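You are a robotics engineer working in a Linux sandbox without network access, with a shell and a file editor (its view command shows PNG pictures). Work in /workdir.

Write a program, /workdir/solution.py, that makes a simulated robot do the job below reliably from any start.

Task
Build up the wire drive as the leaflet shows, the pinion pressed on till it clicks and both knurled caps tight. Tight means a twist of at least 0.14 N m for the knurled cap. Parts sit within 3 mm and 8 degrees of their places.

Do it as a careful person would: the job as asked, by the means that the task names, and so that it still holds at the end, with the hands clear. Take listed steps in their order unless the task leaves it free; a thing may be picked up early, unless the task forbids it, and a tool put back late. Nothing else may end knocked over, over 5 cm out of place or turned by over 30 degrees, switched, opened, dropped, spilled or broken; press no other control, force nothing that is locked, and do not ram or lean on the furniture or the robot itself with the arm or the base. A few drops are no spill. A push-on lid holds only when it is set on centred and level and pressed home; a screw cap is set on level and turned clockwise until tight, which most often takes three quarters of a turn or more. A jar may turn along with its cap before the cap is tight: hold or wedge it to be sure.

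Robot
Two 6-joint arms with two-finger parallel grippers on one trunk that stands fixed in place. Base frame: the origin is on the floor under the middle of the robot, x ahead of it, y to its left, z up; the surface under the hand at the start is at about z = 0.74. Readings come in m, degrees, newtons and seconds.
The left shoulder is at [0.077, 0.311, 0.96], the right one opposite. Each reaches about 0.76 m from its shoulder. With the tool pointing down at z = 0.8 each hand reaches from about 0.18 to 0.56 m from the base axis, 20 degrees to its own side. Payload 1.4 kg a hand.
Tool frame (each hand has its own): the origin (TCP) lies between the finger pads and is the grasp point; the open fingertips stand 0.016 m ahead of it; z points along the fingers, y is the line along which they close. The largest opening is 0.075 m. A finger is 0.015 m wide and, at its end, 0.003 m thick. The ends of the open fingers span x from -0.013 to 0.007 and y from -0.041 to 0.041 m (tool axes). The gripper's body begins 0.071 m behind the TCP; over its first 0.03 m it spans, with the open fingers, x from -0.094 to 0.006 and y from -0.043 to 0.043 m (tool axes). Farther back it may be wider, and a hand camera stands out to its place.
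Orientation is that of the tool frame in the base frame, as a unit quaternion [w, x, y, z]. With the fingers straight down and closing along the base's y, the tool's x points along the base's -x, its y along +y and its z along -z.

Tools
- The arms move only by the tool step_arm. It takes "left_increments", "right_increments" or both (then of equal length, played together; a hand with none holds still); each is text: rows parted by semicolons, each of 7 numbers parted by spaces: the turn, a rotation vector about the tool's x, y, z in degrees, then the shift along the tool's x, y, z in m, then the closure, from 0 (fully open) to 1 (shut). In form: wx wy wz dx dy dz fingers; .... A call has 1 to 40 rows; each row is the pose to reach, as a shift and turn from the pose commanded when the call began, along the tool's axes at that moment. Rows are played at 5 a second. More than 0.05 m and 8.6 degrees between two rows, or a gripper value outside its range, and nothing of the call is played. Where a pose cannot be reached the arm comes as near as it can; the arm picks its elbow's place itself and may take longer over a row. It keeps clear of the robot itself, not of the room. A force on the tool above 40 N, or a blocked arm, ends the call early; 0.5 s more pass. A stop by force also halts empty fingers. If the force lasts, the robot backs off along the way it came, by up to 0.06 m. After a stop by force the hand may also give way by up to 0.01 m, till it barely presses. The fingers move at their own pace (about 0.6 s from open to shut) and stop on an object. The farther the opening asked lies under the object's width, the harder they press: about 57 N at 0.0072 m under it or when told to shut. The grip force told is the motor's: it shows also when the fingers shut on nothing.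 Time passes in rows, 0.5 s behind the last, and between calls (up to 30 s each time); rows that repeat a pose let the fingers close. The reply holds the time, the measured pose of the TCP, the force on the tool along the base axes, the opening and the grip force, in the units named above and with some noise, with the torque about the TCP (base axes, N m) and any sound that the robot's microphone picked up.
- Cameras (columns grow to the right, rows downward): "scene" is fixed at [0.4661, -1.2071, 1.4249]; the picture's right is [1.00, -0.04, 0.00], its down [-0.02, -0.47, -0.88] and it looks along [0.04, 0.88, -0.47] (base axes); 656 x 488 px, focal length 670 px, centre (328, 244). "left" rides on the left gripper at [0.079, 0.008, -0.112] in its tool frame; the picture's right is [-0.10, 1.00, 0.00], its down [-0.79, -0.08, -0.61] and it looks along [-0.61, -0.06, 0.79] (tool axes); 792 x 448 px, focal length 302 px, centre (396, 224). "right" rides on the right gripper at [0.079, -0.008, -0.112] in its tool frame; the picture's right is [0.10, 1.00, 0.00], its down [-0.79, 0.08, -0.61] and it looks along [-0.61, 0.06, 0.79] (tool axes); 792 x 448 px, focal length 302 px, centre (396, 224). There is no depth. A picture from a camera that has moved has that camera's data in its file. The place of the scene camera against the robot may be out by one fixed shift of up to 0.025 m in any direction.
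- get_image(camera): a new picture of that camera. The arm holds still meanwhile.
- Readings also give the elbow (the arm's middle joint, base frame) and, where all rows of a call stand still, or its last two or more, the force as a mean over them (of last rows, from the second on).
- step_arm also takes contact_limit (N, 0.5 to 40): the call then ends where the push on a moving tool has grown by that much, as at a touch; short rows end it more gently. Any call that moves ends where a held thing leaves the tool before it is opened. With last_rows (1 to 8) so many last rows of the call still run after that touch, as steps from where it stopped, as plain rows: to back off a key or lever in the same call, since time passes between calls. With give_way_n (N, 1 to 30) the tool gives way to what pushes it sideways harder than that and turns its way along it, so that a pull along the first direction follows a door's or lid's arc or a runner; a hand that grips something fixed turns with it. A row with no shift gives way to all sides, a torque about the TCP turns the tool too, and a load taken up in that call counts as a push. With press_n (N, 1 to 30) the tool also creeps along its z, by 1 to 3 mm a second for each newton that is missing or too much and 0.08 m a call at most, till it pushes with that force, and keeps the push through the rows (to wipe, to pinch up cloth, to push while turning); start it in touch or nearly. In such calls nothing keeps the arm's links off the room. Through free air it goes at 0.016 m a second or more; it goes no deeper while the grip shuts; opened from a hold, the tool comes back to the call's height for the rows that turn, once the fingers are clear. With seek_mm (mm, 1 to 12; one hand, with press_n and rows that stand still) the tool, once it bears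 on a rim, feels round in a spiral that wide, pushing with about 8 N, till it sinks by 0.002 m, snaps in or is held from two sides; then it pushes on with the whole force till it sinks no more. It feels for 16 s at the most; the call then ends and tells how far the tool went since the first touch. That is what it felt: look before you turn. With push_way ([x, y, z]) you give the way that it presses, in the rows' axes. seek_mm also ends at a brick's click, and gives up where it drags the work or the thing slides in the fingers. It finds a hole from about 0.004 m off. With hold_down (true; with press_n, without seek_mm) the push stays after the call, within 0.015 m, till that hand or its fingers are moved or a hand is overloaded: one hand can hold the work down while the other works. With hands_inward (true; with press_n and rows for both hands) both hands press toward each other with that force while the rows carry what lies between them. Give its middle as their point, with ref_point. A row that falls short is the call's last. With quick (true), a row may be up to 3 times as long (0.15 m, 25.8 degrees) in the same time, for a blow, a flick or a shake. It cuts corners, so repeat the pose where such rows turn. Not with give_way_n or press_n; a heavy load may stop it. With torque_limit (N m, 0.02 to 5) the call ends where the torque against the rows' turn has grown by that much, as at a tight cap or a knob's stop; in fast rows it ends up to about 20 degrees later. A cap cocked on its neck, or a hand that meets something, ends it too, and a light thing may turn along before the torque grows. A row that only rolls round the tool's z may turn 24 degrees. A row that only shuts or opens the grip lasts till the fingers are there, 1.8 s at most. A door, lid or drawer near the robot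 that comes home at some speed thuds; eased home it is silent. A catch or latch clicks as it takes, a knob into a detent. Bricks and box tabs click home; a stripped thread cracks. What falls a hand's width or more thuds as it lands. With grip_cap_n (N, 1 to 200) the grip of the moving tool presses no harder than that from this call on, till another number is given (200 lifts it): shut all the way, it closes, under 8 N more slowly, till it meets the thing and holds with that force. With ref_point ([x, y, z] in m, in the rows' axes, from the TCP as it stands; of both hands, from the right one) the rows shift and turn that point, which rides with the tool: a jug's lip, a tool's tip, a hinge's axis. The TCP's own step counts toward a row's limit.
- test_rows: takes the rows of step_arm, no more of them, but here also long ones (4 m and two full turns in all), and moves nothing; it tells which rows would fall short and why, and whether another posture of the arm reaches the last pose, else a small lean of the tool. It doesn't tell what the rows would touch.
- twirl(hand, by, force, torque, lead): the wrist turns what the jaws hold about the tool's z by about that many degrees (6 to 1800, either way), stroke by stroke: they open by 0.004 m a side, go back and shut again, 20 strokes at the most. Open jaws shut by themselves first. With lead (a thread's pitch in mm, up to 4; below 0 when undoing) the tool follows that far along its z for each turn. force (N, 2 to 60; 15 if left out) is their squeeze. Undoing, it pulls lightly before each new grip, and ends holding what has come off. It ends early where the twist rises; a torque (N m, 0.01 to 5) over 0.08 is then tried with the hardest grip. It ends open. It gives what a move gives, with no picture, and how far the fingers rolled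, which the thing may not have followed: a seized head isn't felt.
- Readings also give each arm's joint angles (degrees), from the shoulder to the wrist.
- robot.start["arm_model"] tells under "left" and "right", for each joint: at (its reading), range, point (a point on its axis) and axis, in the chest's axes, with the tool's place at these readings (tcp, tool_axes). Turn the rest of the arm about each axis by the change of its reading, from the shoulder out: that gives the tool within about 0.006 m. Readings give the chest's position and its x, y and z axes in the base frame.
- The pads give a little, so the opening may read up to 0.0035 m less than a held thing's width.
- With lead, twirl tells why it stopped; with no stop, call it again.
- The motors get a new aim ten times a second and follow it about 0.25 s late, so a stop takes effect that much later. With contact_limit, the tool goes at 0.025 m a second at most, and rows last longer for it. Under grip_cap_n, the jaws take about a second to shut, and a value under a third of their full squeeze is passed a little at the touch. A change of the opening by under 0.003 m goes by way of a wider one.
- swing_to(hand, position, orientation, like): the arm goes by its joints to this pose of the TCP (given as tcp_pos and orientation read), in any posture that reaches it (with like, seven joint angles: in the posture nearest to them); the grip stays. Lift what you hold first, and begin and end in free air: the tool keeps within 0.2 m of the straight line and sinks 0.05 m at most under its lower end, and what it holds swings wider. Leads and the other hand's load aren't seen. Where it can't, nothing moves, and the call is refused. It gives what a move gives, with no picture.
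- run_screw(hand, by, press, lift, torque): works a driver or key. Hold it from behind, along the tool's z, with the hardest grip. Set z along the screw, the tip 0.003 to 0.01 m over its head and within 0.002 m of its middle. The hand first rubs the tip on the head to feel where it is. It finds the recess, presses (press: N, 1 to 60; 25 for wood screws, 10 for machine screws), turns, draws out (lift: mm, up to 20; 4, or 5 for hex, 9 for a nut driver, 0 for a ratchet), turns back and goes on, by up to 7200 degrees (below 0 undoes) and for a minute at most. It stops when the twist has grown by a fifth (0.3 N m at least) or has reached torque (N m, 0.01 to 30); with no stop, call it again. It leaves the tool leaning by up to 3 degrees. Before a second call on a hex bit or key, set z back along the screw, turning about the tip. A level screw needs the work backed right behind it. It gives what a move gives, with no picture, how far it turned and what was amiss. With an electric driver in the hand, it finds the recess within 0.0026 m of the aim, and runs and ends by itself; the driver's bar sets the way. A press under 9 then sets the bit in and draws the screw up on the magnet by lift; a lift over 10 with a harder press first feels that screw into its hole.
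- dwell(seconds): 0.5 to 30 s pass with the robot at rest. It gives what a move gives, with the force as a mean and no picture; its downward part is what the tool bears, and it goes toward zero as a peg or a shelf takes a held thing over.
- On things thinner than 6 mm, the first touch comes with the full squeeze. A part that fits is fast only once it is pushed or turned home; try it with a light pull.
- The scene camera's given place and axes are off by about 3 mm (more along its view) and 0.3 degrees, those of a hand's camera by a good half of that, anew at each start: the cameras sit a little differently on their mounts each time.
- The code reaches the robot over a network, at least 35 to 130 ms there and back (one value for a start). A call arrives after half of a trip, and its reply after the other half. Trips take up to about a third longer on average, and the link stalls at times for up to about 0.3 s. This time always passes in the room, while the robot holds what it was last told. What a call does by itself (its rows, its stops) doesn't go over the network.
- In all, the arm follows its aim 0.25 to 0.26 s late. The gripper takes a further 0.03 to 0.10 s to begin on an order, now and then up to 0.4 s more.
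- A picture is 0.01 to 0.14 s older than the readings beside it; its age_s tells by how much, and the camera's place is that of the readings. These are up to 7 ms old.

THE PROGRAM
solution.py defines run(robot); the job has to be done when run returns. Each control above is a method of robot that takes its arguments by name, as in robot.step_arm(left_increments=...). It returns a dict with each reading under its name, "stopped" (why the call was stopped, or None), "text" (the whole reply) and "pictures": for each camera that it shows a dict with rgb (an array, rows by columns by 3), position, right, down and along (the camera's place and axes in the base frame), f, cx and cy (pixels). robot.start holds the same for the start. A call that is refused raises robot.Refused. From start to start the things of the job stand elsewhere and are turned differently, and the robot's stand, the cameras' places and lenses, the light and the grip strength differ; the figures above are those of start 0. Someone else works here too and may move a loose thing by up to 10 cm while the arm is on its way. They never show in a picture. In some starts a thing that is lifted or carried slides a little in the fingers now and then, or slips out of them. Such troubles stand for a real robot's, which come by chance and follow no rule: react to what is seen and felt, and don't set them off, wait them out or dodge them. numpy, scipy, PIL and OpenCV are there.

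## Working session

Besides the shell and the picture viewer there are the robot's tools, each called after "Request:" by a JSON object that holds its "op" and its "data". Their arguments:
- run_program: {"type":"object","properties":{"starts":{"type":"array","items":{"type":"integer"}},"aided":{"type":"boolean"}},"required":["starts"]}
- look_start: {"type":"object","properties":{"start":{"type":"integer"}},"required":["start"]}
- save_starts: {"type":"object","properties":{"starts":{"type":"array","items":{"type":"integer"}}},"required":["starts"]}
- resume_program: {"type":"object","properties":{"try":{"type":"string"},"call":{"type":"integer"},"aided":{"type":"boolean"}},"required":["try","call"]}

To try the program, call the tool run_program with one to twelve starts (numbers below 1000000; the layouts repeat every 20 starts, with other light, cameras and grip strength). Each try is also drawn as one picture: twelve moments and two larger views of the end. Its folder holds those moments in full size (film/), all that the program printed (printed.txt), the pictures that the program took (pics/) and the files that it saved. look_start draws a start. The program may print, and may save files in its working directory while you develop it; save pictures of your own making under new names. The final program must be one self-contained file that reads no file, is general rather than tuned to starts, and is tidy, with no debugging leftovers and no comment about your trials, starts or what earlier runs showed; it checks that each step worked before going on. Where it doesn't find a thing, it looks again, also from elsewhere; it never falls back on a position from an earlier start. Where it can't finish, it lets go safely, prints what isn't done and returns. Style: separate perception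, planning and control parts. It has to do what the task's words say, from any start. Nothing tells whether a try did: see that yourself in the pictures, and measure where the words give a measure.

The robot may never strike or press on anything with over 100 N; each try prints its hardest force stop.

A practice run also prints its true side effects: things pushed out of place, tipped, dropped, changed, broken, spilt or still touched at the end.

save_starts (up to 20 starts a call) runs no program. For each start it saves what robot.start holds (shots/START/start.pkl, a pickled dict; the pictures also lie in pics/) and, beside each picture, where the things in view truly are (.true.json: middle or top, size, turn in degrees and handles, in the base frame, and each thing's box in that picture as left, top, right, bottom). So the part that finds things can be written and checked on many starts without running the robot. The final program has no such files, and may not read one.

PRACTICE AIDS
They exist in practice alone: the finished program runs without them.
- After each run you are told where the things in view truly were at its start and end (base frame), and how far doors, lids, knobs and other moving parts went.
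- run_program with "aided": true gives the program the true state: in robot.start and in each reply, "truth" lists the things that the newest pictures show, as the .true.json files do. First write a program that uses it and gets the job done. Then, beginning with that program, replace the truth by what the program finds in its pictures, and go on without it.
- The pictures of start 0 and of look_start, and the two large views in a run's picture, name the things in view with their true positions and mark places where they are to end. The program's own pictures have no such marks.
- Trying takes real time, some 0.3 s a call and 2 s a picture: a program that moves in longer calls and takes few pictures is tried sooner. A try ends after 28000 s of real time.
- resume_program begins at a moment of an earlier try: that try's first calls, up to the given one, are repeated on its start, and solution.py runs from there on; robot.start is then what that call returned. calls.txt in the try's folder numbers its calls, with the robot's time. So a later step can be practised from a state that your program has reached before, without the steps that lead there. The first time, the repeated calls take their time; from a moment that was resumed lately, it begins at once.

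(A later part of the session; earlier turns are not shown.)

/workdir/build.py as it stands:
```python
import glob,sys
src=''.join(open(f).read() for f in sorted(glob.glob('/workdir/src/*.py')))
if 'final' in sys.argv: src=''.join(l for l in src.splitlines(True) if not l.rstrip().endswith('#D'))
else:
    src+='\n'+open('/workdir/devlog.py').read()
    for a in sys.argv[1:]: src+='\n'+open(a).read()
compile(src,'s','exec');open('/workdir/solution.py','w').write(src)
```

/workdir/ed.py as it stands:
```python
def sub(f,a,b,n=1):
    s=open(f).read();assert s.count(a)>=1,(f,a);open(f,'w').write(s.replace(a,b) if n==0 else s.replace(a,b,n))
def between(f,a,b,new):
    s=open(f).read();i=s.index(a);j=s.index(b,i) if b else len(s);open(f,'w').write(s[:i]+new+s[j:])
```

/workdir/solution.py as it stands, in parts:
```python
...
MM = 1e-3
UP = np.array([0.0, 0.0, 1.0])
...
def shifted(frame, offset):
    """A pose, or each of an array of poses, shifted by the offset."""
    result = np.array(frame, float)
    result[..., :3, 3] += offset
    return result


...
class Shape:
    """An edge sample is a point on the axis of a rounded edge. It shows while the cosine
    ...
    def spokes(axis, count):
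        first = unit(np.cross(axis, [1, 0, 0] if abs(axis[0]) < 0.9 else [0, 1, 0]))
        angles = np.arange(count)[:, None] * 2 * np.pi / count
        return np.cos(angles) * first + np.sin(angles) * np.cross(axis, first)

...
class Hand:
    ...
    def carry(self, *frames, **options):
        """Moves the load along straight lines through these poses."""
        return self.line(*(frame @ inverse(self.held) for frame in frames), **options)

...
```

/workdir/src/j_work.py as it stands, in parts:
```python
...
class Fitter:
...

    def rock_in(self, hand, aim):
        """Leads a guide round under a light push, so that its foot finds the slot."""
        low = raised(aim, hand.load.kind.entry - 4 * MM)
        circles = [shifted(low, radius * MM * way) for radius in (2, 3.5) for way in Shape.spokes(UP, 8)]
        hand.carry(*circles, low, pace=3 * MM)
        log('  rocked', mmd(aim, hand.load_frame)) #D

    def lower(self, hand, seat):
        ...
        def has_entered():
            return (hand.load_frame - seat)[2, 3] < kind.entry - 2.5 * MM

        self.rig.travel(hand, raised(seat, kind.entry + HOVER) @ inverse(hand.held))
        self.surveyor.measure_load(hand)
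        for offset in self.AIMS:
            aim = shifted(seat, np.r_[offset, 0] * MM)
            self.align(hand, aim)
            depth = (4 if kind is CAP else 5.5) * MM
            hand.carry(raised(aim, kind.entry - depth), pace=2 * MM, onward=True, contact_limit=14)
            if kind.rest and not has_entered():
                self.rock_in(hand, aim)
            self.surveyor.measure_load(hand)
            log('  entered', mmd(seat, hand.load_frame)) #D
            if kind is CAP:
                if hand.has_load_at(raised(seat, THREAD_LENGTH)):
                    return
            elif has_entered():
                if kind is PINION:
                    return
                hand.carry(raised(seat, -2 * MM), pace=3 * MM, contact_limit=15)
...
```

```bash
cd /workdir && grep -E "^X|Error|rocked|entered|down|inspect" runs/060_start215/log.txt | cut -c1-100
```

```text
X try (1.3, 0)
  entered [-0.2 -0.4 0.6|-0.1 0.6 0.2]
  down [-1.0 0.5 0.3|0.2 0.4 0.3]
X try (-1.3, 0)
  entered [-0.4 0.2 2.3|-0.4 -0.0 -0.0]
  down [-0.4 -0.4 -0.3|-0.1 -0.1 -0.1]
X try (0, 1.3)
  entered [-0.3 0.0 1.1|-0.5 0.1 -0.1]
  down [-0.5 -0.3 -0.4|-0.2 -0.2 -0.0]
X try (0, -1.3)
  entered [-0.3 -0.3 1.0|-0.2 -0.1 -0.1]
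  down [-0.1 0.2 -0.6|-0.1 0.0 -0.0]
X try (2.5, 0)
  entered [0.5 -0.3 1.8|-0.4 0.5 0.1]
  down [0.5 -0.1 -0.0|-0.0 -0.1 0.1]
X try (-2.5, 0)
  rocked [2.3 0.2 1.2|-0.1 -0.5 0.1]
  entered [-0.1 0.2 1.2|-0.3 -0.5 0.0]
  down [0.1 -1.0 -0.4|-0.3 -0.3 -0.0]
X try (1, 1)
  entered [0.5 -0.3 2.4|-0.4 0.3 -0.2]
  down [-0.0 0.1 -0.3|-0.0 -0.1 -0.1]
X try (-1, -1)
  entered [-0.2 -0.3 0.1|-0.1 0.2 -0.2]
  down [-0.1 0.1 -0.6|0.0 0.1 -0.2]
X holder (1.3, 0)
  rocked [0.1 -0.6 6.7|-0.5 -0.1 -0.2]
  entered [1.9 -0.3 7.6|-0.5 -0.4 -0.1]
  rocked [0.2 -0.9 6.6|-0.1 0.1 -0.1]
  entered [0.5 -1.0 7.7|-0.2 -0.0 -0.2]
  rocked [0.2 0.1 6.6|-0.2 0.1 -0.1]
  entered [1.0 -0.8 7.7|-0.3 -0.2 -0.2]
  rocked [-0.8 -0.5 6.4|0.1 -0.0 -0.2]
  entered [-1.7 0.5 7.7|0.1 -0.2 -0.1]
  rocked [0.7 0.4 6.7|0.2 -0.3 0.0]
  entered [2.4 0.6 7.8|0.1 -0.4 -0.0]
  entered [-0.7 1.8 2.6|-0.1 0.2 0.1]
  down [-0.6 0.8 -0.3|-0.0 0.2 0.0]
X holder (0, 1.3)
  entered [0.3 1.7 3.2|0.1 0.3 -0.3]
  down [-0.3 1.1 0.1|0.2 0.2 -0.2]
X holder (-1.3, -1)
  rocked [0.6 0.1 6.8|-0.1 -0.0 -0.3]
  entered [-0.6 -0.7 7.8|-0.2 -0.2 -0.3]
  rocked [-0.4 0.1 6.7|0.1 0.1 -0.0]
  entered [0.5 -0.7 7.8|0.0 -0.0 -0.1]
  rocked [-0.2 -0.7 6.3|-0.3 0.2 0.0]
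  entered [0.1 0.3 7.7|-0.4 -0.1 0.1]
  rocked [-0.9 0.4 6.4|-0.1 0.2 0.1]
  entered [-1.5 0.0 7.6|-0.1 0.0 0.0]
  rocked [-0.3 1.0 6.7|-0.1 0.2 0.1]
  entered [1.7 -0.0 7.7|-0.0 0.1 0.0]
  entered [0.0 1.9 3.9|0.0 0.2 0.1]
  down [-0.5 0.2 -0.5|0.1 0.2 -0.1]
  entered [-0.1 -0.2 0.3|-0.2 0.3 0.0]
  down [-0.4 -0.3 -0.8|0.1 0.1 -0.0]
  inspect 0.91 0.93 56 [-0.5 -0.1 0.4|0.2 -0.2 0.4] [-0.8 -0.0 1.6|0.5 -2.9 0.6] 
```

```bash
cd /workdir && cat > /tmp/e.py <<'E'
from ed import sub
f='src/j_work.py'
sub(f,'def rock_in(self, hand, aim):','def rock_in(self, hand, aim, radius):')
sub(f,'''        circles = [shifted(low, radius * MM * way) for radius in (2, 3.5) for way in Shape.spokes(UP, 8)]
        hand.carry(*circles, low, pace=3 * MM)
''','''        hand.carry(*(shifted(low, radius * way) for way in Shape.spokes(UP, 8)), low, pace=3 * MM)
''')
sub(f,'''            if kind.rest and not has_entered():
                self.rock_in(hand, aim)
''','''            for radius in (2.5 * MM, 3.5 * MM, 5 * MM):
                if kind.rest and not has_entered():
                    self.rock_in(hand, aim, radius)
''')
E
PYTHONPATH=. python /tmp/e.py; python build.py final; wc -l solution.py; awk 'length>120' solution.py; grep -n -i -E "\blog\(|keep\(|#D|pickle|open\(|truth|start [0-9]|trial run|debug" solution.py; python -m pyflakes solution.py 2>&1 | head; python -c "import solution"; sed -n 1,40p solution.py; rm -rf src_v10; cp -r src src_v10; cp solution.py solution_final_v10.py
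```

```text
2466 solution.py
841:        logs = np.log(view.image + 8) @ np.float32([[1 / 3, 1, 0], [1 / 3, -1, 1], [1 / 3, 0, -1]])
python3.13: No module named pyflakes
"""Builds up the wire drive as its leaflet shows.

The hands' cameras find the housing and the parts by fitting edge models to their pictures, and every
sight of the housing also corrects the arms' readings. Each part is gripped so that the same grip suits
its seat, measured in the fingers, lowered onto its pin or into its slot, and checked. The pinion is
pressed on till it clicks, and the caps are screwed down till they stand a firm twist. A part that has
been moved or has fallen is looked for anew, and stood up again if need be.

In this file: geometry and models, perception, planning, control, and the job itself.
"""

import contextlib
import copy
import functools
import itertools

import cv2
import numpy as np
from scipy import fft
from scipy.spatial import ConvexHull
from scipy.spatial.transform import Rotation

MM = 1e-3
UP = np.array([0.0, 0.0, 1.0])


# ----------------------------------------------------------------------------
# Geometry. Poses are 4 x 4 matrices; lengths are in m, and angles in degrees
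# except within rotation vectors.
# ----------------------------------------------------------------------------

def unit(v):
    v = np.asarray(v, float)
    return v / np.maximum(np.linalg.norm(v, axis=-1, keepdims=True), 1e-12)


def wrap(angle):
    return (angle + 180.0) % 360.0 - 180.0
```

Request:
{"op": "run_program", "data": {"starts": [216,217,218,219,220,221,222,223,224,225,226,227]}}

```text
start 216: the program ran to its end; ended at 890 s after 483 calls; force stops 0; side effects: none; picture: runs/061_start216/film.png
truly, at the start (base frame, m): brass wire guide middle [0.49, -0.235, 0.766], turned -90.0 degrees; blue wire guide middle [0.49, -0.295, 0.766], turned -90.0 degrees; drive gear middle [0.379, 0.207, 0.751], turned -109.0 degrees; feed roll middle [0.578, 0.142, 0.746], turned -76.0 degrees; inlet pressure arm middle [0.646, -0.258, 0.756], turned -95.0 degrees; tensioner middle [0.413, -0.408, 0.751], turned -154.0 degrees; drive gear middle [0.481, 0.285, 0.751], turned -90.0 degrees; feed roll middle [0.571, 0.225, 0.746], turned -90.0 degrees; outlet pressure arm middle [0.68, -0.376, 0.756], turned -66.0 degrees; tensioner middle [0.515, -0.393, 0.751], turned 166.0 degrees; motor pinion middle [0.457, 0.127, 0.75], turned -77.0 degrees; knurled cap middle [0.467, 0.216, 0.748], turned -130.0 degrees; knurled cap middle [0.584, 0.378, 0.748], turned -119.0 degrees
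truly, at the end (base frame, m): brass wire guide middle [0.539, -0.05, 0.817], turned -90.0 degrees; blue wire guide middle [0.539, 0.042, 0.817], turned -91.0 degrees; drive gear middle [0.52, -0.082, 0.819], turned -139.0 degrees; feed roll middle [0.519, -0.082, 0.823], turned -96.0 degrees; inlet pressure arm middle [0.559, -0.008, 0.824], turned -90.0 degrees; tensioner middle [0.555, 0.018, 0.834], turned -91.0 degrees; drive gear middle [0.52, -0.018, 0.819], turned -121.0 degrees; feed roll middle [0.52, -0.018, 0.823], turned -140.0 degrees; outlet pressure arm middle [0.56, -0.092, 0.824], turned -90.0 degrees; tensioner middle [0.555, -0.118, 0.834], turned -90.0 degrees; motor pinion middle [0.506, -0.05, 0.819], turned -96.0 degrees; knurled cap middle [0.52, -0.082, 0.839], turned -160.0 degrees; knurled cap middle [0.52, -0.018, 0.839], turned -159.0 degrees
Trouble: the part slipped out of the fingers
Trouble: the part slipped out of the fingers

start 217: the program ran to its end; ended at 791 s after 423 calls; force stops 0; side effects: none; picture: runs/061_start217/film.png
truly, at the start (base frame, m): brass wire guide middle [0.49, -0.235, 0.766], turned -90.0 degrees; blue wire guide middle [0.49, -0.295, 0.766], turned -90.0 degrees; drive gear middle [0.448, 0.133, 0.751], turned -96.0 degrees; feed roll middle [0.606, 0.117, 0.746], turned -85.0 degrees; inlet pressure arm middle [0.569, -0.274, 0.756], turned -117.0 degrees; tensioner middle [0.393, -0.37, 0.751], turned 158.0 degrees; drive gear middle [0.543, 0.169, 0.751], turned -71.0 degrees; feed roll middle [0.67, 0.225, 0.746], turned -87.0 degrees; outlet pressure arm middle [0.604, -0.379, 0.756], turned -82.0 degrees; tensioner middle [0.537, -0.44, 0.751], turned 169.0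 degrees; motor pinion middle [0.383, 0.037, 0.75], turned -94.0 degrees; knurled cap middle [0.483, 0.206, 0.748], turned -95.0 degrees; knurled cap middle [0.529, 0.378, 0.748], turned -72.0 degrees
truly, at the end (base frame, m): brass wire guide middle [0.539, -0.05, 0.817], turned -90.0 degrees; blue wire guide middle [0.539, 0.042, 0.817], turned -90.0 degrees; drive gear middle [0.52, -0.018, 0.819], turned -115.0 degrees; feed roll middle [0.52, -0.017, 0.823], turned -125.0 degrees; inlet pressure arm middle [0.56, -0.008, 0.824], turned -90.0 degrees; tensioner middle [0.555, -0.118, 0.834], turned -90.0 degrees; drive gear middle [0.52, -0.082, 0.819], turned -102.0 degrees; feed roll middle [0.52, -0.082, 0.823], turned -118.0 degrees; outlet pressure arm middle [0.56, -0.092, 0.824], turned -89.0 degrees; tensioner middle [0.555, 0.018, 0.834], turned -90.0 degrees; motor pinion middle [0.506, -0.05, 0.819], turned -114.0 degrees; knurled cap middle [0.52, -0.082, 0.839], turned -124.0 degrees; knurled cap middle [0.52, -0.018, 0.839], turned -111.0 degrees

start 218: the program ran to its end; ended at 860 s after 492 calls; force stops 0; side effects: none; picture: runs/061_start218/film.png
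truly, at the start (base frame, m): brass wire guide middle [0.49, -0.235, 0.766], turned -90.0 degrees; blue wire guide middle [0.49, -0.295, 0.766], turned -90.0 degrees; drive gear middle [0.42, 0.103, 0.751], turned -104.0 degrees; feed roll middle [0.596, 0.153, 0.746], turned -119.0 degrees; inlet pressure arm middle [0.597, -0.263, 0.756], turned -79.0 degrees; tensioner middle [0.427, -0.289, 0.751], turned -166.0 degrees; drive gear middle [0.516, 0.197, 0.751], turned -54.0 degrees; feed roll middle [0.663, 0.199, 0.746], turned -99.0 degrees; outlet pressure arm middle [0.724, -0.369, 0.756], turned -103.0 degrees; tensioner middle [0.535, -0.443, 0.751], turned -168.0 degrees; motor pinion middle [0.401, 0.016, 0.75], turned -88.0 degrees; knurled cap middle [0.598, 0.215, 0.748], turned -104.0 degrees; knurled cap middle [0.466, 0.284, 0.748], turned -116.0 degrees
truly, at the end (base frame, m): brass wire guide middle [0.539, -0.05, 0.817], turned -91.0 degrees; blue wire guide middle [0.539, 0.042, 0.817], turned -89.0 degrees; drive gear middle [0.52, -0.018, 0.819], turned -124.0 degrees; feed roll middle [0.52, -0.018, 0.823], turned -160.0 degrees; inlet pressure arm middle [0.559, -0.009, 0.824], turned -90.0 degrees; tensioner middle [0.555, -0.118, 0.834], turned -90.0 degrees; drive gear middle [0.52, -0.082, 0.819], turned -84.0 degrees; feed roll middle [0.52, -0.082, 0.823], turned -129.0 degrees; outlet pressure arm middle [0.56, -0.092, 0.824], turned -90.0 degrees; tensioner middle [0.555, 0.017, 0.834], turned -91.0 degrees; motor pinion middle [0.506, -0.05, 0.819], turned -8.0 degrees; knurled cap middle [0.52, -0.018, 0.839], turned -134.0 degrees; knurled cap middle [0.52, -0.082, 0.839], turned -171.0 degrees

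start 219: the program ran to its end; ended at 821 s after 435 calls; force stops 0; side effects: none; picture: runs/061_start219/film.png
truly, at the start (base frame, m): brass wire guide middle [0.49, -0.235, 0.766], turned -90.0 degrees; blue wire guide middle [0.49, -0.295, 0.766], turned -90.0 degrees; drive gear middle [0.459, 0.13, 0.751], turned -69.0 degrees; feed roll middle [0.461, 0.02, 0.746], turned -119.0 degrees; inlet pressure arm middle [0.61, -0.256, 0.756], turned -77.0 degrees; tensioner middle [0.419, -0.341, 0.751], turned -179.0 degrees; drive gear middle [0.366, 0.184, 0.751], turned -121.0 degrees; feed roll middle [0.615, 0.192, 0.746], turned -88.0 degrees; outlet pressure arm middle [0.679, -0.388, 0.756], turned -82.0 degrees; tensioner middle [0.498, -0.385, 0.751], turned 179.0 degrees; motor pinion middle [0.615, 0.018, 0.75], turned -85.0 degrees; knurled cap middle [0.448, 0.198, 0.748], turned -80.0 degrees; knurled cap middle [0.547, 0.388, 0.748], turned -73.0 degrees
truly, at the end (base frame, m): brass wire guide middle [0.539, -0.05, 0.817], turned -89.0 degrees; blue wire guide middle [0.539, 0.042, 0.817], turned -89.0 degrees; drive gear middle [0.52, -0.018, 0.819], turned -89.0 degrees; feed roll middle [0.519, -0.082, 0.823], turned -159.0 degrees; inlet pressure arm middle [0.56, -0.009, 0.824], turned -90.0 degrees; tensioner middle [0.555, -0.118, 0.834], turned -90.0 degrees; drive gear middle [0.52, -0.082, 0.819], turned -151.0 degrees; feed roll middle [0.519, -0.018, 0.823], turned -146.0 degrees; outlet pressure arm middle [0.56, -0.092, 0.824], turned -90.0 degrees; tensioner middle [0.555, 0.017, 0.834], turned -91.0 degrees; motor pinion middle [0.506, -0.05, 0.819], turned -83.0 degrees; knurled cap middle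 [0.52, -0.082, 0.839], turned -110.0 degrees; knurled cap middle [0.52, -0.018, 0.839], turned -123.0 degrees
Trouble: the part is no longer where it was
Trouble: the part is no longer where it was

start 220: the program ran to its end; ended at 825 s after 443 calls; force stops 0; side effects: none; picture: runs/061_start220/film.png
truly, at the start (base frame, m): brass wire guide middle [0.49, -0.235, 0.766], turned -90.0 degrees; blue wire guide middle [0.49, -0.295, 0.766], turned -90.0 degrees; drive gear middle [0.429, 0.21, 0.751], turned -58.0 degrees; feed roll middle [0.441, 0.043, 0.746], turned -86.0 degrees; inlet pressure arm middle [0.632, -0.236, 0.756], turned -100.0 degrees; tensioner middle [0.452, -0.426, 0.751], turned 146.0 degrees; drive gear middle [0.525, 0.18, 0.751], turned -112.0 degrees; feed roll middle [0.592, 0.178, 0.746], turned -76.0 degrees; outlet pressure arm middle [0.625, -0.413, 0.756], turned -111.0 degrees; tensioner middle [0.556, -0.295, 0.751], turned 156.0 degrees; motor pinion middle [0.438, 0.101, 0.75], turned -95.0 degrees; knurled cap middle [0.47, 0.285, 0.748], turned -114.0 degrees; knurled cap middle [0.658, 0.375, 0.748], turned -64.0 degrees
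truly, at the end (base frame, m): brass wire guide middle [0.539, -0.05, 0.817], turned -90.0 degrees; blue wire guide middle [0.539, 0.042, 0.817], turned -90.0 degrees; drive gear middle [0.52, -0.018, 0.819], turned -77.0 degrees; feed roll middle [0.52, -0.083, 0.823], turned -98.0 degrees; inlet pressure arm middle [0.559, -0.008, 0.824], turned -89.0 degrees; tensioner middle [0.555, 0.018, 0.834], turned -90.0 degrees; drive gear middle [0.52, -0.082, 0.819], turned -132.0 degrees; feed roll middle [0.519, -0.018, 0.823], turned -116.0 degrees; outlet pressure arm middle [0.56, -0.092, 0.824], turned -90.0 degrees; tensioner middle [0.555, -0.118, 0.834], turned -90.0 degrees; motor pinion middle [0.506, -0.05, 0.819], turned -106.0 degrees; knurled cap middle [0.52, -0.018, 0.839], turned -153.0 degrees; knurled cap middle [0.52, -0.082, 0.839], turned -114.0 degrees
Trouble: the fingers missed the part

start 221: the program ran to its end; ended at 775 s after 423 calls; force stops 0; side effects: none; picture: runs/061_start221/film.png
truly, at the start (base frame, m): brass wire guide middle [0.49, -0.235, 0.766], turned -90.0 degrees; blue wire guide middle [0.49, -0.295, 0.766], turned -90.0 degrees; drive gear middle [0.412, 0.193, 0.751], turned -112.0 degrees; feed roll middle [0.564, 0.145, 0.746], turned -94.0 degrees; inlet pressure arm middle [0.616, -0.212, 0.756], turned -116.0 degrees; tensioner middle [0.463, -0.384, 0.751], turned -157.0 degrees; drive gear middle [0.502, 0.266, 0.751], turned -124.0 degrees; feed roll middle [0.642, 0.189, 0.746], turned -92.0 degrees; outlet pressure arm middle [0.638, -0.321, 0.756], turned -77.0 degrees; tensioner middle [0.565, -0.33, 0.751], turned -176.0 degrees; motor pinion middle [0.458, 0.014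, 0.75], turned -67.0 degrees; knurled cap middle [0.581, 0.22, 0.748], turned -75.0 degrees; knurled cap middle [0.661, 0.354, 0.748], turned -99.0 degrees
truly, at the end (base frame, m): brass wire guide middle [0.539, -0.05, 0.817], turned -90.0 degrees; blue wire guide middle [0.539, 0.042, 0.817], turned -89.0 degrees; drive gear middle [0.52, -0.082, 0.819], turned -143.0 degrees; feed roll middle [0.52, -0.082, 0.823], turned -118.0 degrees; inlet pressure arm middle [0.56, -0.008, 0.824], turned -90.0 degrees; tensioner middle [0.555, 0.018, 0.834], turned -90.0 degrees; drive gear middle [0.52, -0.018, 0.819], turned -154.0 degrees; feed roll middle [0.52, -0.019, 0.823], turned -142.0 degrees; outlet pressure arm middle [0.56, -0.092, 0.824], turned -90.0 degrees; tensioner middle [0.555, -0.118, 0.834], turned -90.0 degrees; motor pinion middle [0.506, -0.05, 0.819], turned 73.0 degrees; knurled cap middle [0.52, -0.018, 0.839], turned -95.0 degrees; knurled cap middle [0.52, -0.082, 0.839], turned -148.0 degrees

start 222: the program ran to its end; ended at 807 s after 436 calls; force stops 0; side effects: none; picture: runs/061_start222/film.png
truly, at the start (base frame, m): brass wire guide middle [0.49, -0.235, 0.766], turned -90.0 degrees; blue wire guide middle [0.49, -0.295, 0.766], turned -90.0 degrees; drive gear middle [0.466, 0.221, 0.751], turned -60.0 degrees; feed roll middle [0.55, 0.125, 0.746], turned -77.0 degrees; inlet pressure arm middle [0.559, -0.268, 0.756], turned -109.0 degrees; tensioner middle [0.495, -0.456, 0.751], turned 170.0 degrees; drive gear middle [0.475, 0.298, 0.751], turned -99.0 degrees; feed roll middle [0.61, 0.213, 0.746], turned -89.0 degrees; outlet pressure arm middle [0.705, -0.311, 0.756], turned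 -93.0 degrees; tensioner middle [0.602, -0.427, 0.751], turned 158.0 degrees; motor pinion middle [0.443, 0.12, 0.75], turned -124.0 degrees; knurled cap middle [0.536, 0.297, 0.748], turned -95.0 degrees; knurled cap middle [0.513, 0.357, 0.748], turned -72.0 degrees
truly, at the end (base frame, m): brass wire guide middle [0.539, -0.05, 0.817], turned -90.0 degrees; blue wire guide middle [0.539, 0.042, 0.817], turned -91.0 degrees; drive gear middle [0.52, -0.018, 0.819], turned -80.0 degrees; feed roll middle [0.519, -0.017, 0.823], turned -114.0 degrees; inlet pressure arm middle [0.559, -0.008, 0.824], turned -89.0 degrees; tensioner middle [0.555, 0.018, 0.834], turned -90.0 degrees; drive gear middle [0.52, -0.082, 0.819], turned -140.0 degrees; feed roll middle [0.519, -0.082, 0.823], turned -126.0 degrees; outlet pressure arm middle [0.56, -0.092, 0.824], turned -90.0 degrees; tensioner middle [0.554, -0.119, 0.834], turned -91.0 degrees; motor pinion middle [0.506, -0.05, 0.819], turned -142.0 degrees; knurled cap middle [0.52, -0.082, 0.839], turned -135.0 degrees; knurled cap middle [0.52, -0.018, 0.839], turned -112.0 degrees

start 223: the program ran to its end; ended at 850 s after 461 calls; force stops 0; side effects: none; picture: runs/061_start223/film.png
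truly, at the start (base frame, m): brass wire guide middle [0.49, -0.235, 0.766], turned -90.0 degrees; blue wire guide middle [0.49, -0.295, 0.766], turned -90.0 degrees; drive gear middle [0.545, 0.119, 0.751], turned -81.0 degrees; feed roll middle [0.627, 0.133, 0.746], turned -82.0 degrees; inlet pressure arm middle [0.572, -0.269, 0.756], turned -77.0 degrees; tensioner middle [0.417, -0.287, 0.751], turned -152.0 degrees; drive gear middle [0.387, 0.185, 0.751], turned -107.0 degrees; feed roll middle [0.569, 0.217, 0.746], turned -107.0 degrees; outlet pressure arm middle [0.708, -0.339, 0.756], turned -70.0 degrees; tensioner middle [0.564, -0.388, 0.751], turned 165.0 degrees; motor pinion middle [0.435, 0.119, 0.75], turned -95.0 degrees; knurled cap middle [0.474, 0.238, 0.748], turned -96.0 degrees; knurled cap middle [0.546, 0.303, 0.748], turned -94.0 degrees
truly, at the end (base frame, m): brass wire guide middle [0.539, -0.05, 0.817], turned -90.0 degrees; blue wire guide middle [0.539, 0.042, 0.817], turned -89.0 degrees; drive gear middle [0.52, -0.018, 0.819], turned -101.0 degrees; feed roll middle [0.52, -0.082, 0.823], turned -102.0 degrees; inlet pressure arm middle [0.56, -0.008, 0.824], turned -90.0 degrees; tensioner middle [0.555, 0.018, 0.834], turned -90.0 degrees; drive gear middle [0.52, -0.082, 0.819], turned -137.0 degrees; feed roll middle [0.52, -0.017, 0.823], turned -158.0 degrees; outlet pressure arm middle [0.56, -0.092, 0.824], turned -90.0 degrees; tensioner middle [0.555, -0.118, 0.834], turned -90.0 degrees; motor pinion middle [0.506, -0.05, 0.819], turned -115.0 degrees; knurled cap middle [0.52, -0.082, 0.839], turned -126.0 degrees; knurled cap middle [0.52, -0.018, 0.839], turned -125.0 degrees

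start 224: the program ran to its end; ended at 960 s after 508 calls; force stops 0; side effects: none; picture: runs/061_start224/film.png
truly, at the start (base frame, m): brass wire guide middle [0.49, -0.235, 0.766], turned -90.0 degrees; blue wire guide middle [0.49, -0.295, 0.766], turned -90.0 degrees; drive gear middle [0.494, 0.217, 0.751], turned -115.0 degrees; feed roll middle [0.563, 0.148, 0.746], turned -97.0 degrees; inlet pressure arm middle [0.627, -0.138, 0.756], turned -92.0 degrees; tensioner middle [0.458, -0.414, 0.751], turned -177.0 degrees; drive gear middle [0.439, 0.284, 0.751], turned -82.0 degrees; feed roll middle [0.666, 0.159, 0.746], turned -78.0 degrees; outlet pressure arm middle [0.576, -0.292, 0.756], turned -74.0 degrees; tensioner middle [0.612, -0.421, 0.751], turned -179.0 degrees; motor pinion middle [0.417, 0.144, 0.75], turned -121.0 degrees; knurled cap middle [0.5, 0.28, 0.748], turned -105.0 degrees; knurled cap middle [0.572, 0.287, 0.748], turned -112.0 degrees
truly, at the end (base frame, m): brass wire guide middle [0.539, -0.05, 0.817], turned -90.0 degrees; blue wire guide middle [0.539, 0.042, 0.817], turned -90.0 degrees; drive gear middle [0.52, -0.018, 0.819], turned -144.0 degrees; feed roll middle [0.519, -0.017, 0.823], turned -134.0 degrees; inlet pressure arm middle [0.559, -0.008, 0.824], turned -89.0 degrees; tensioner middle [0.554, 0.018, 0.834], turned -90.0 degrees; drive gear middle [0.52, -0.082, 0.819], turned -124.0 degrees; feed roll middle [0.52, -0.083, 0.823], turned -104.0 degrees; outlet pressure arm middle [0.56, -0.092, 0.824], turned -90.0 degrees; tensioner middle [0.555, -0.119, 0.834], turned -90.0 degrees; motor pinion middle [0.506, -0.05, 0.819], turned -141.0 degrees; knurled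 cap middle [0.52, -0.082, 0.839], turned -145.0 degrees; knurled cap middle [0.52, -0.018, 0.839], turned -152.0 degrees
Trouble: the part is no longer where it was

start 225: the program ran to its end; ended at 844 s after 453 calls; force stops 0; side effects: none; picture: runs/061_start225/film.png
truly, at the start (base frame, m): brass wire guide middle [0.49, -0.235, 0.766], turned -90.0 degrees; blue wire guide middle [0.49, -0.295, 0.766], turned -90.0 degrees; drive gear middle [0.38, 0.168, 0.751], turned -104.0 degrees; feed roll middle [0.457, 0.003, 0.746], turned -59.0 degrees; inlet pressure arm middle [0.571, -0.249, 0.756], turned -83.0 degrees; tensioner middle [0.439, -0.38, 0.751], turned 175.0 degrees; drive gear middle [0.507, 0.289, 0.751], turned -106.0 degrees; feed roll middle [0.642, 0.228, 0.746], turned -54.0 degrees; outlet pressure arm middle [0.602, -0.399, 0.756], turned -86.0 degrees; tensioner middle [0.512, -0.408, 0.751], turned 161.0 degrees; motor pinion middle [0.611, 0.026, 0.75], turned -116.0 degrees; knurled cap middle [0.535, 0.201, 0.748], turned -65.0 degrees; knurled cap middle [0.707, 0.298, 0.748], turned -121.0 degrees
truly, at the end (base frame, m): brass wire guide middle [0.539, -0.05, 0.817], turned -90.0 degrees; blue wire guide middle [0.539, 0.042, 0.817], turned -90.0 degrees; drive gear middle [0.52, -0.018, 0.819], turned -115.0 degrees; feed roll middle [0.52, -0.083, 0.823], turned -99.0 degrees; inlet pressure arm middle [0.56, -0.008, 0.824], turned -90.0 degrees; tensioner middle [0.555, 0.018, 0.834], turned -90.0 degrees; drive gear middle [0.52, -0.083, 0.819], turned -146.0 degrees; feed roll middle [0.519, -0.018, 0.823], turned -115.0 degrees; outlet pressure arm middle [0.559, -0.092, 0.824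], turned -91.0 degrees; tensioner middle [0.555, -0.118, 0.834], turned -90.0 degrees; motor pinion middle [0.506, -0.05, 0.819], turned -134.0 degrees; knurled cap middle [0.52, -0.018, 0.839], turned -86.0 degrees; knurled cap middle [0.52, -0.082, 0.839], turned -175.0 degrees

start 226: the program ran to its end; ended at 846 s after 456 calls; force stops 0; side effects: none; picture: runs/061_start226/film.png
truly, at the start (base frame, m): brass wire guide middle [0.49, -0.235, 0.766], turned -90.0 degrees; blue wire guide middle [0.49, -0.295, 0.766], turned -90.0 degrees; drive gear middle [0.415, 0.218, 0.751], turned -70.0 degrees; feed roll middle [0.436, 0.075, 0.746], turned -88.0 degrees; inlet pressure arm middle [0.701, -0.213, 0.756], turned -90.0 degrees; tensioner middle [0.466, -0.391, 0.751], turned -171.0 degrees; drive gear middle [0.448, 0.291, 0.751], turned -74.0 degrees; feed roll middle [0.651, 0.186, 0.746], turned -76.0 degrees; outlet pressure arm middle [0.579, -0.265, 0.756], turned -65.0 degrees; tensioner middle [0.573, -0.41, 0.751], turned 165.0 degrees; motor pinion middle [0.468, 0.142, 0.75], turned -129.0 degrees; knurled cap middle [0.582, 0.213, 0.748], turned -128.0 degrees; knurled cap middle [0.568, 0.312, 0.748], turned -103.0 degrees
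truly, at the end (base frame, m): brass wire guide middle [0.539, -0.05, 0.817], turned -90.0 degrees; blue wire guide middle [0.539, 0.042, 0.817], turned -88.0 degrees; drive gear middle [0.52, -0.082, 0.819], turned -106.0 degrees; feed roll middle [0.519, -0.018, 0.823], turned -90.0 degrees; inlet pressure arm middle [0.56, -0.008, 0.824], turned -90.0 degrees; tensioner middle [0.555, 0.018, 0.834], turned -90.0 degrees; drive gear middle [0.52, -0.018, 0.819], turned -100.0 degrees; feed roll middle [0.519, -0.082, 0.823], turned -103.0 degrees; outlet pressure arm middle [0.56, -0.092, 0.824], turned -90.0 degrees; tensioner middle [0.555, -0.118, 0.834], turned -90.0 degrees; motor pinion middle [0.506, -0.05, 0.819], turned -149.0 degrees; knurled cap middle [0.52, -0.018, 0.839], turned -148.0 degrees; knurled cap middle [0.52, -0.082, 0.839], turned -143.0 degrees
Trouble: the part slipped out of the fingers

start 227: the program ran to its end; ended at 820 s after 446 calls; force stops 0; side effects: none; picture: runs/061_start227/film.png
truly, at the start (base frame, m): brass wire guide middle [0.49, -0.235, 0.766], turned -90.0 degrees; blue wire guide middle [0.49, -0.295, 0.766], turned -90.0 degrees; drive gear middle [0.361, 0.182, 0.751], turned -54.0 degrees; feed roll middle [0.555, 0.138, 0.746], turned -96.0 degrees; inlet pressure arm middle [0.599, -0.241, 0.756], turned -96.0 degrees; tensioner middle [0.377, -0.359, 0.751], turned -161.0 degrees; drive gear middle [0.444, 0.253, 0.751], turned -64.0 degrees; feed roll middle [0.582, 0.217, 0.746], turned -78.0 degrees; outlet pressure arm middle [0.711, -0.331, 0.756], turned -88.0 degrees; tensioner middle [0.507, -0.406, 0.751], turned 149.0 degrees; motor pinion middle [0.405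, 0.116, 0.75], turned -98.0 degrees; knurled cap middle [0.685, 0.265, 0.748], turned -92.0 degrees; knurled cap middle [0.659, 0.337, 0.748], turned -121.0 degrees
truly, at the end (base frame, m): brass wire guide middle [0.539, -0.05, 0.817], turned -90.0 degrees; blue wire guide middle [0.539, 0.042, 0.817], turned -90.0 degrees; drive gear middle [0.52, -0.082, 0.819], turned -84.0 degrees; feed roll middle [0.52, -0.018, 0.823], turned -136.0 degrees; inlet pressure arm middle [0.559, -0.008, 0.824], turned -89.0 degrees; tensioner middle [0.555, 0.018, 0.834], turned -90.0 degrees; drive gear middle [0.52, -0.018, 0.819], turned -94.0 degrees; feed roll middle [0.52, -0.082, 0.823], turned -108.0 degrees; outlet pressure arm middle [0.56, -0.092, 0.824], turned -90.0 degrees; tensioner middle [0.555, -0.119, 0.834], turned -91.0 degrees; motor pinion middle [0.506, -0.05, 0.819], turned -126.0 degrees; knurled cap middle [0.52, -0.082, 0.839], turned -132.0 degrees; knurled cap middle [0.52, -0.018, 0.839], turned -162.0 degrees
```

View /workdir/runs/061_start216/film.png

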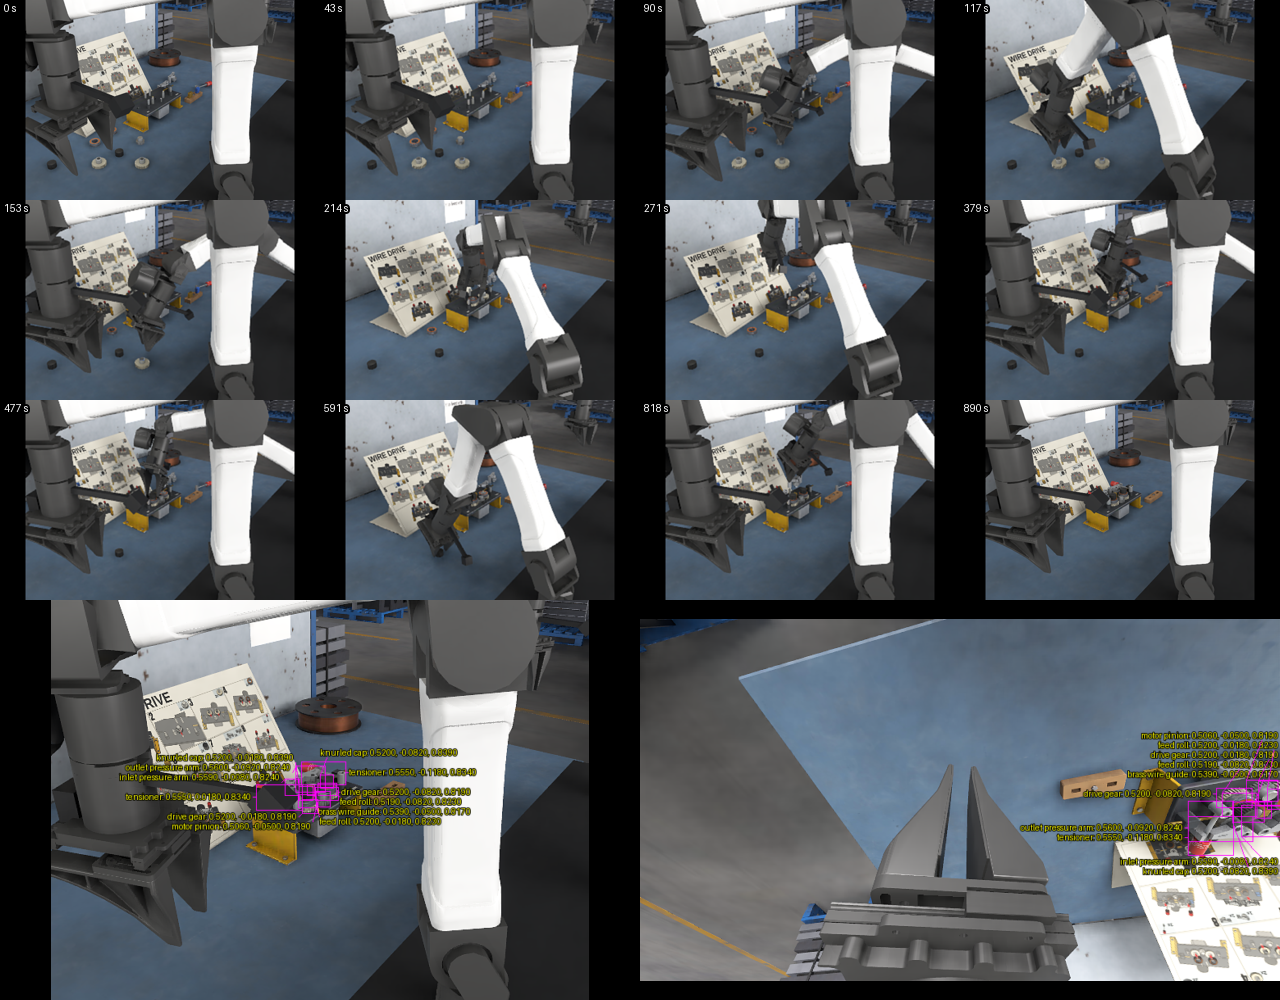

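```bash
cd /workdir && ls runs/061_start216 | head; sed -n '60,63p' runs/061_start216/calls.txt | cut -c1-260; for d in runs/061_start*; do echo "$d notdone=$(grep -c 'Not done' $d/printed.txt) snap=$(grep -c -i -E 'snap|click' $d/calls.txt) thud=$(grep -c -i thud $d/calls.txt)"; done; cmp solution.py solution_final_v10.py && echo same; grep -n "#" solution.py | grep -v -- "-----" | cut -c1-170
```

```text
calls.txt
film
film.png
pics
printed.txt
solution.py
60 121.4 s step_arm
61 122.2 s step_arm
62 123.3 s step_arm
63 123.4 s get_image
runs/061_start216 notdone=0 snap=0 thud=0
runs/061_start217 notdone=0 snap=0 thud=0
runs/061_start218 notdone=0 snap=0 thud=0
runs/061_start219 notdone=0 snap=0 thud=0
runs/061_start220 notdone=0 snap=0 thud=0
runs/061_start221 notdone=0 snap=0 thud=0
runs/061_start222 notdone=0 snap=0 thud=0
runs/061_start223 notdone=0 snap=0 thud=0
runs/061_start224 notdone=0 snap=0 thud=0
runs/061_start225 notdone=0 snap=0 thud=0
runs/061_start226 notdone=0 snap=0 thud=0
runs/061_start227 notdone=0 snap=0 thud=0
same
28:# Geometry. Poses are 4 x 4 matrices; lengths are in m, and angles in degrees
29:# except within rotation vectors.
144:# Shapes: convex solids, for hiding and collisions, and the edges they show.
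145:# Their figures are given in mm.
326:# Models of the housing, the hand and the parts. The housing's origin lies on
327:# its plate between the two studs, x to the back and y to the inlet; a part's
328:# origin lies under its bore or body, with the axes that it has when fitted.
581:# The leaflet's steps: a kind of part, and where its origin sits on the housing (mm).
588:# Perception: fitting a shape's edges to pictures
804:# Perception: finding the housing, and finding parts on the bench by their colours
810:# Each stuff's brightness, red over green and green over blue, as logarithms
811:# against those of the bench, and how much they vary.
935:# Perception: finding a stray part, which may lie anywhere and in any pose
938:# The things that a part may come to lie on, each with the area of its top.
1016:    # About how high the middle of a fallen part lies.
1117:# The arms' kinematics, and their calibration against the housing.
1118:# Joint angles are in radians here.
1273:# Planning: what stands where, grips that suit both ends of a part's way,
1274:# and paths around things. All poses are in the housing's frame.
1431:    # The hand's camera and wrist in the tool's frame, and how far they must keep from the robot's axis.
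1433:    # The box around the housing with its parts, and how far the joint at the forearm's end must keep from it.
1671:# Control: the arms with their grippers and cameras
1923:# Perception: looking with the hands' cameras, and keeping the scene up to date
1927:    # Poses of the left hand in the base frame: position, yaw and tilt.
1933:    # A direction in the camera's axes that leads well past the fingers.
2098:# Control: picking parts up, setting them down and fitting them
2103:    # Where to aim, in mm from a seat, at each try to get a part onto it.
2105:    # The squeezes in N to run a cap down, to tighten it and to carry a part.
2107:    # The twists in N m, with the joints' friction, that end a stroke and that a tight cap must stand.
2109:    # A pressure arm that gapes wider has its fork in the way of the tensioner's knob.
2346:# The job: survey the bench, then fetch and fit each part in the leaflet's order
```

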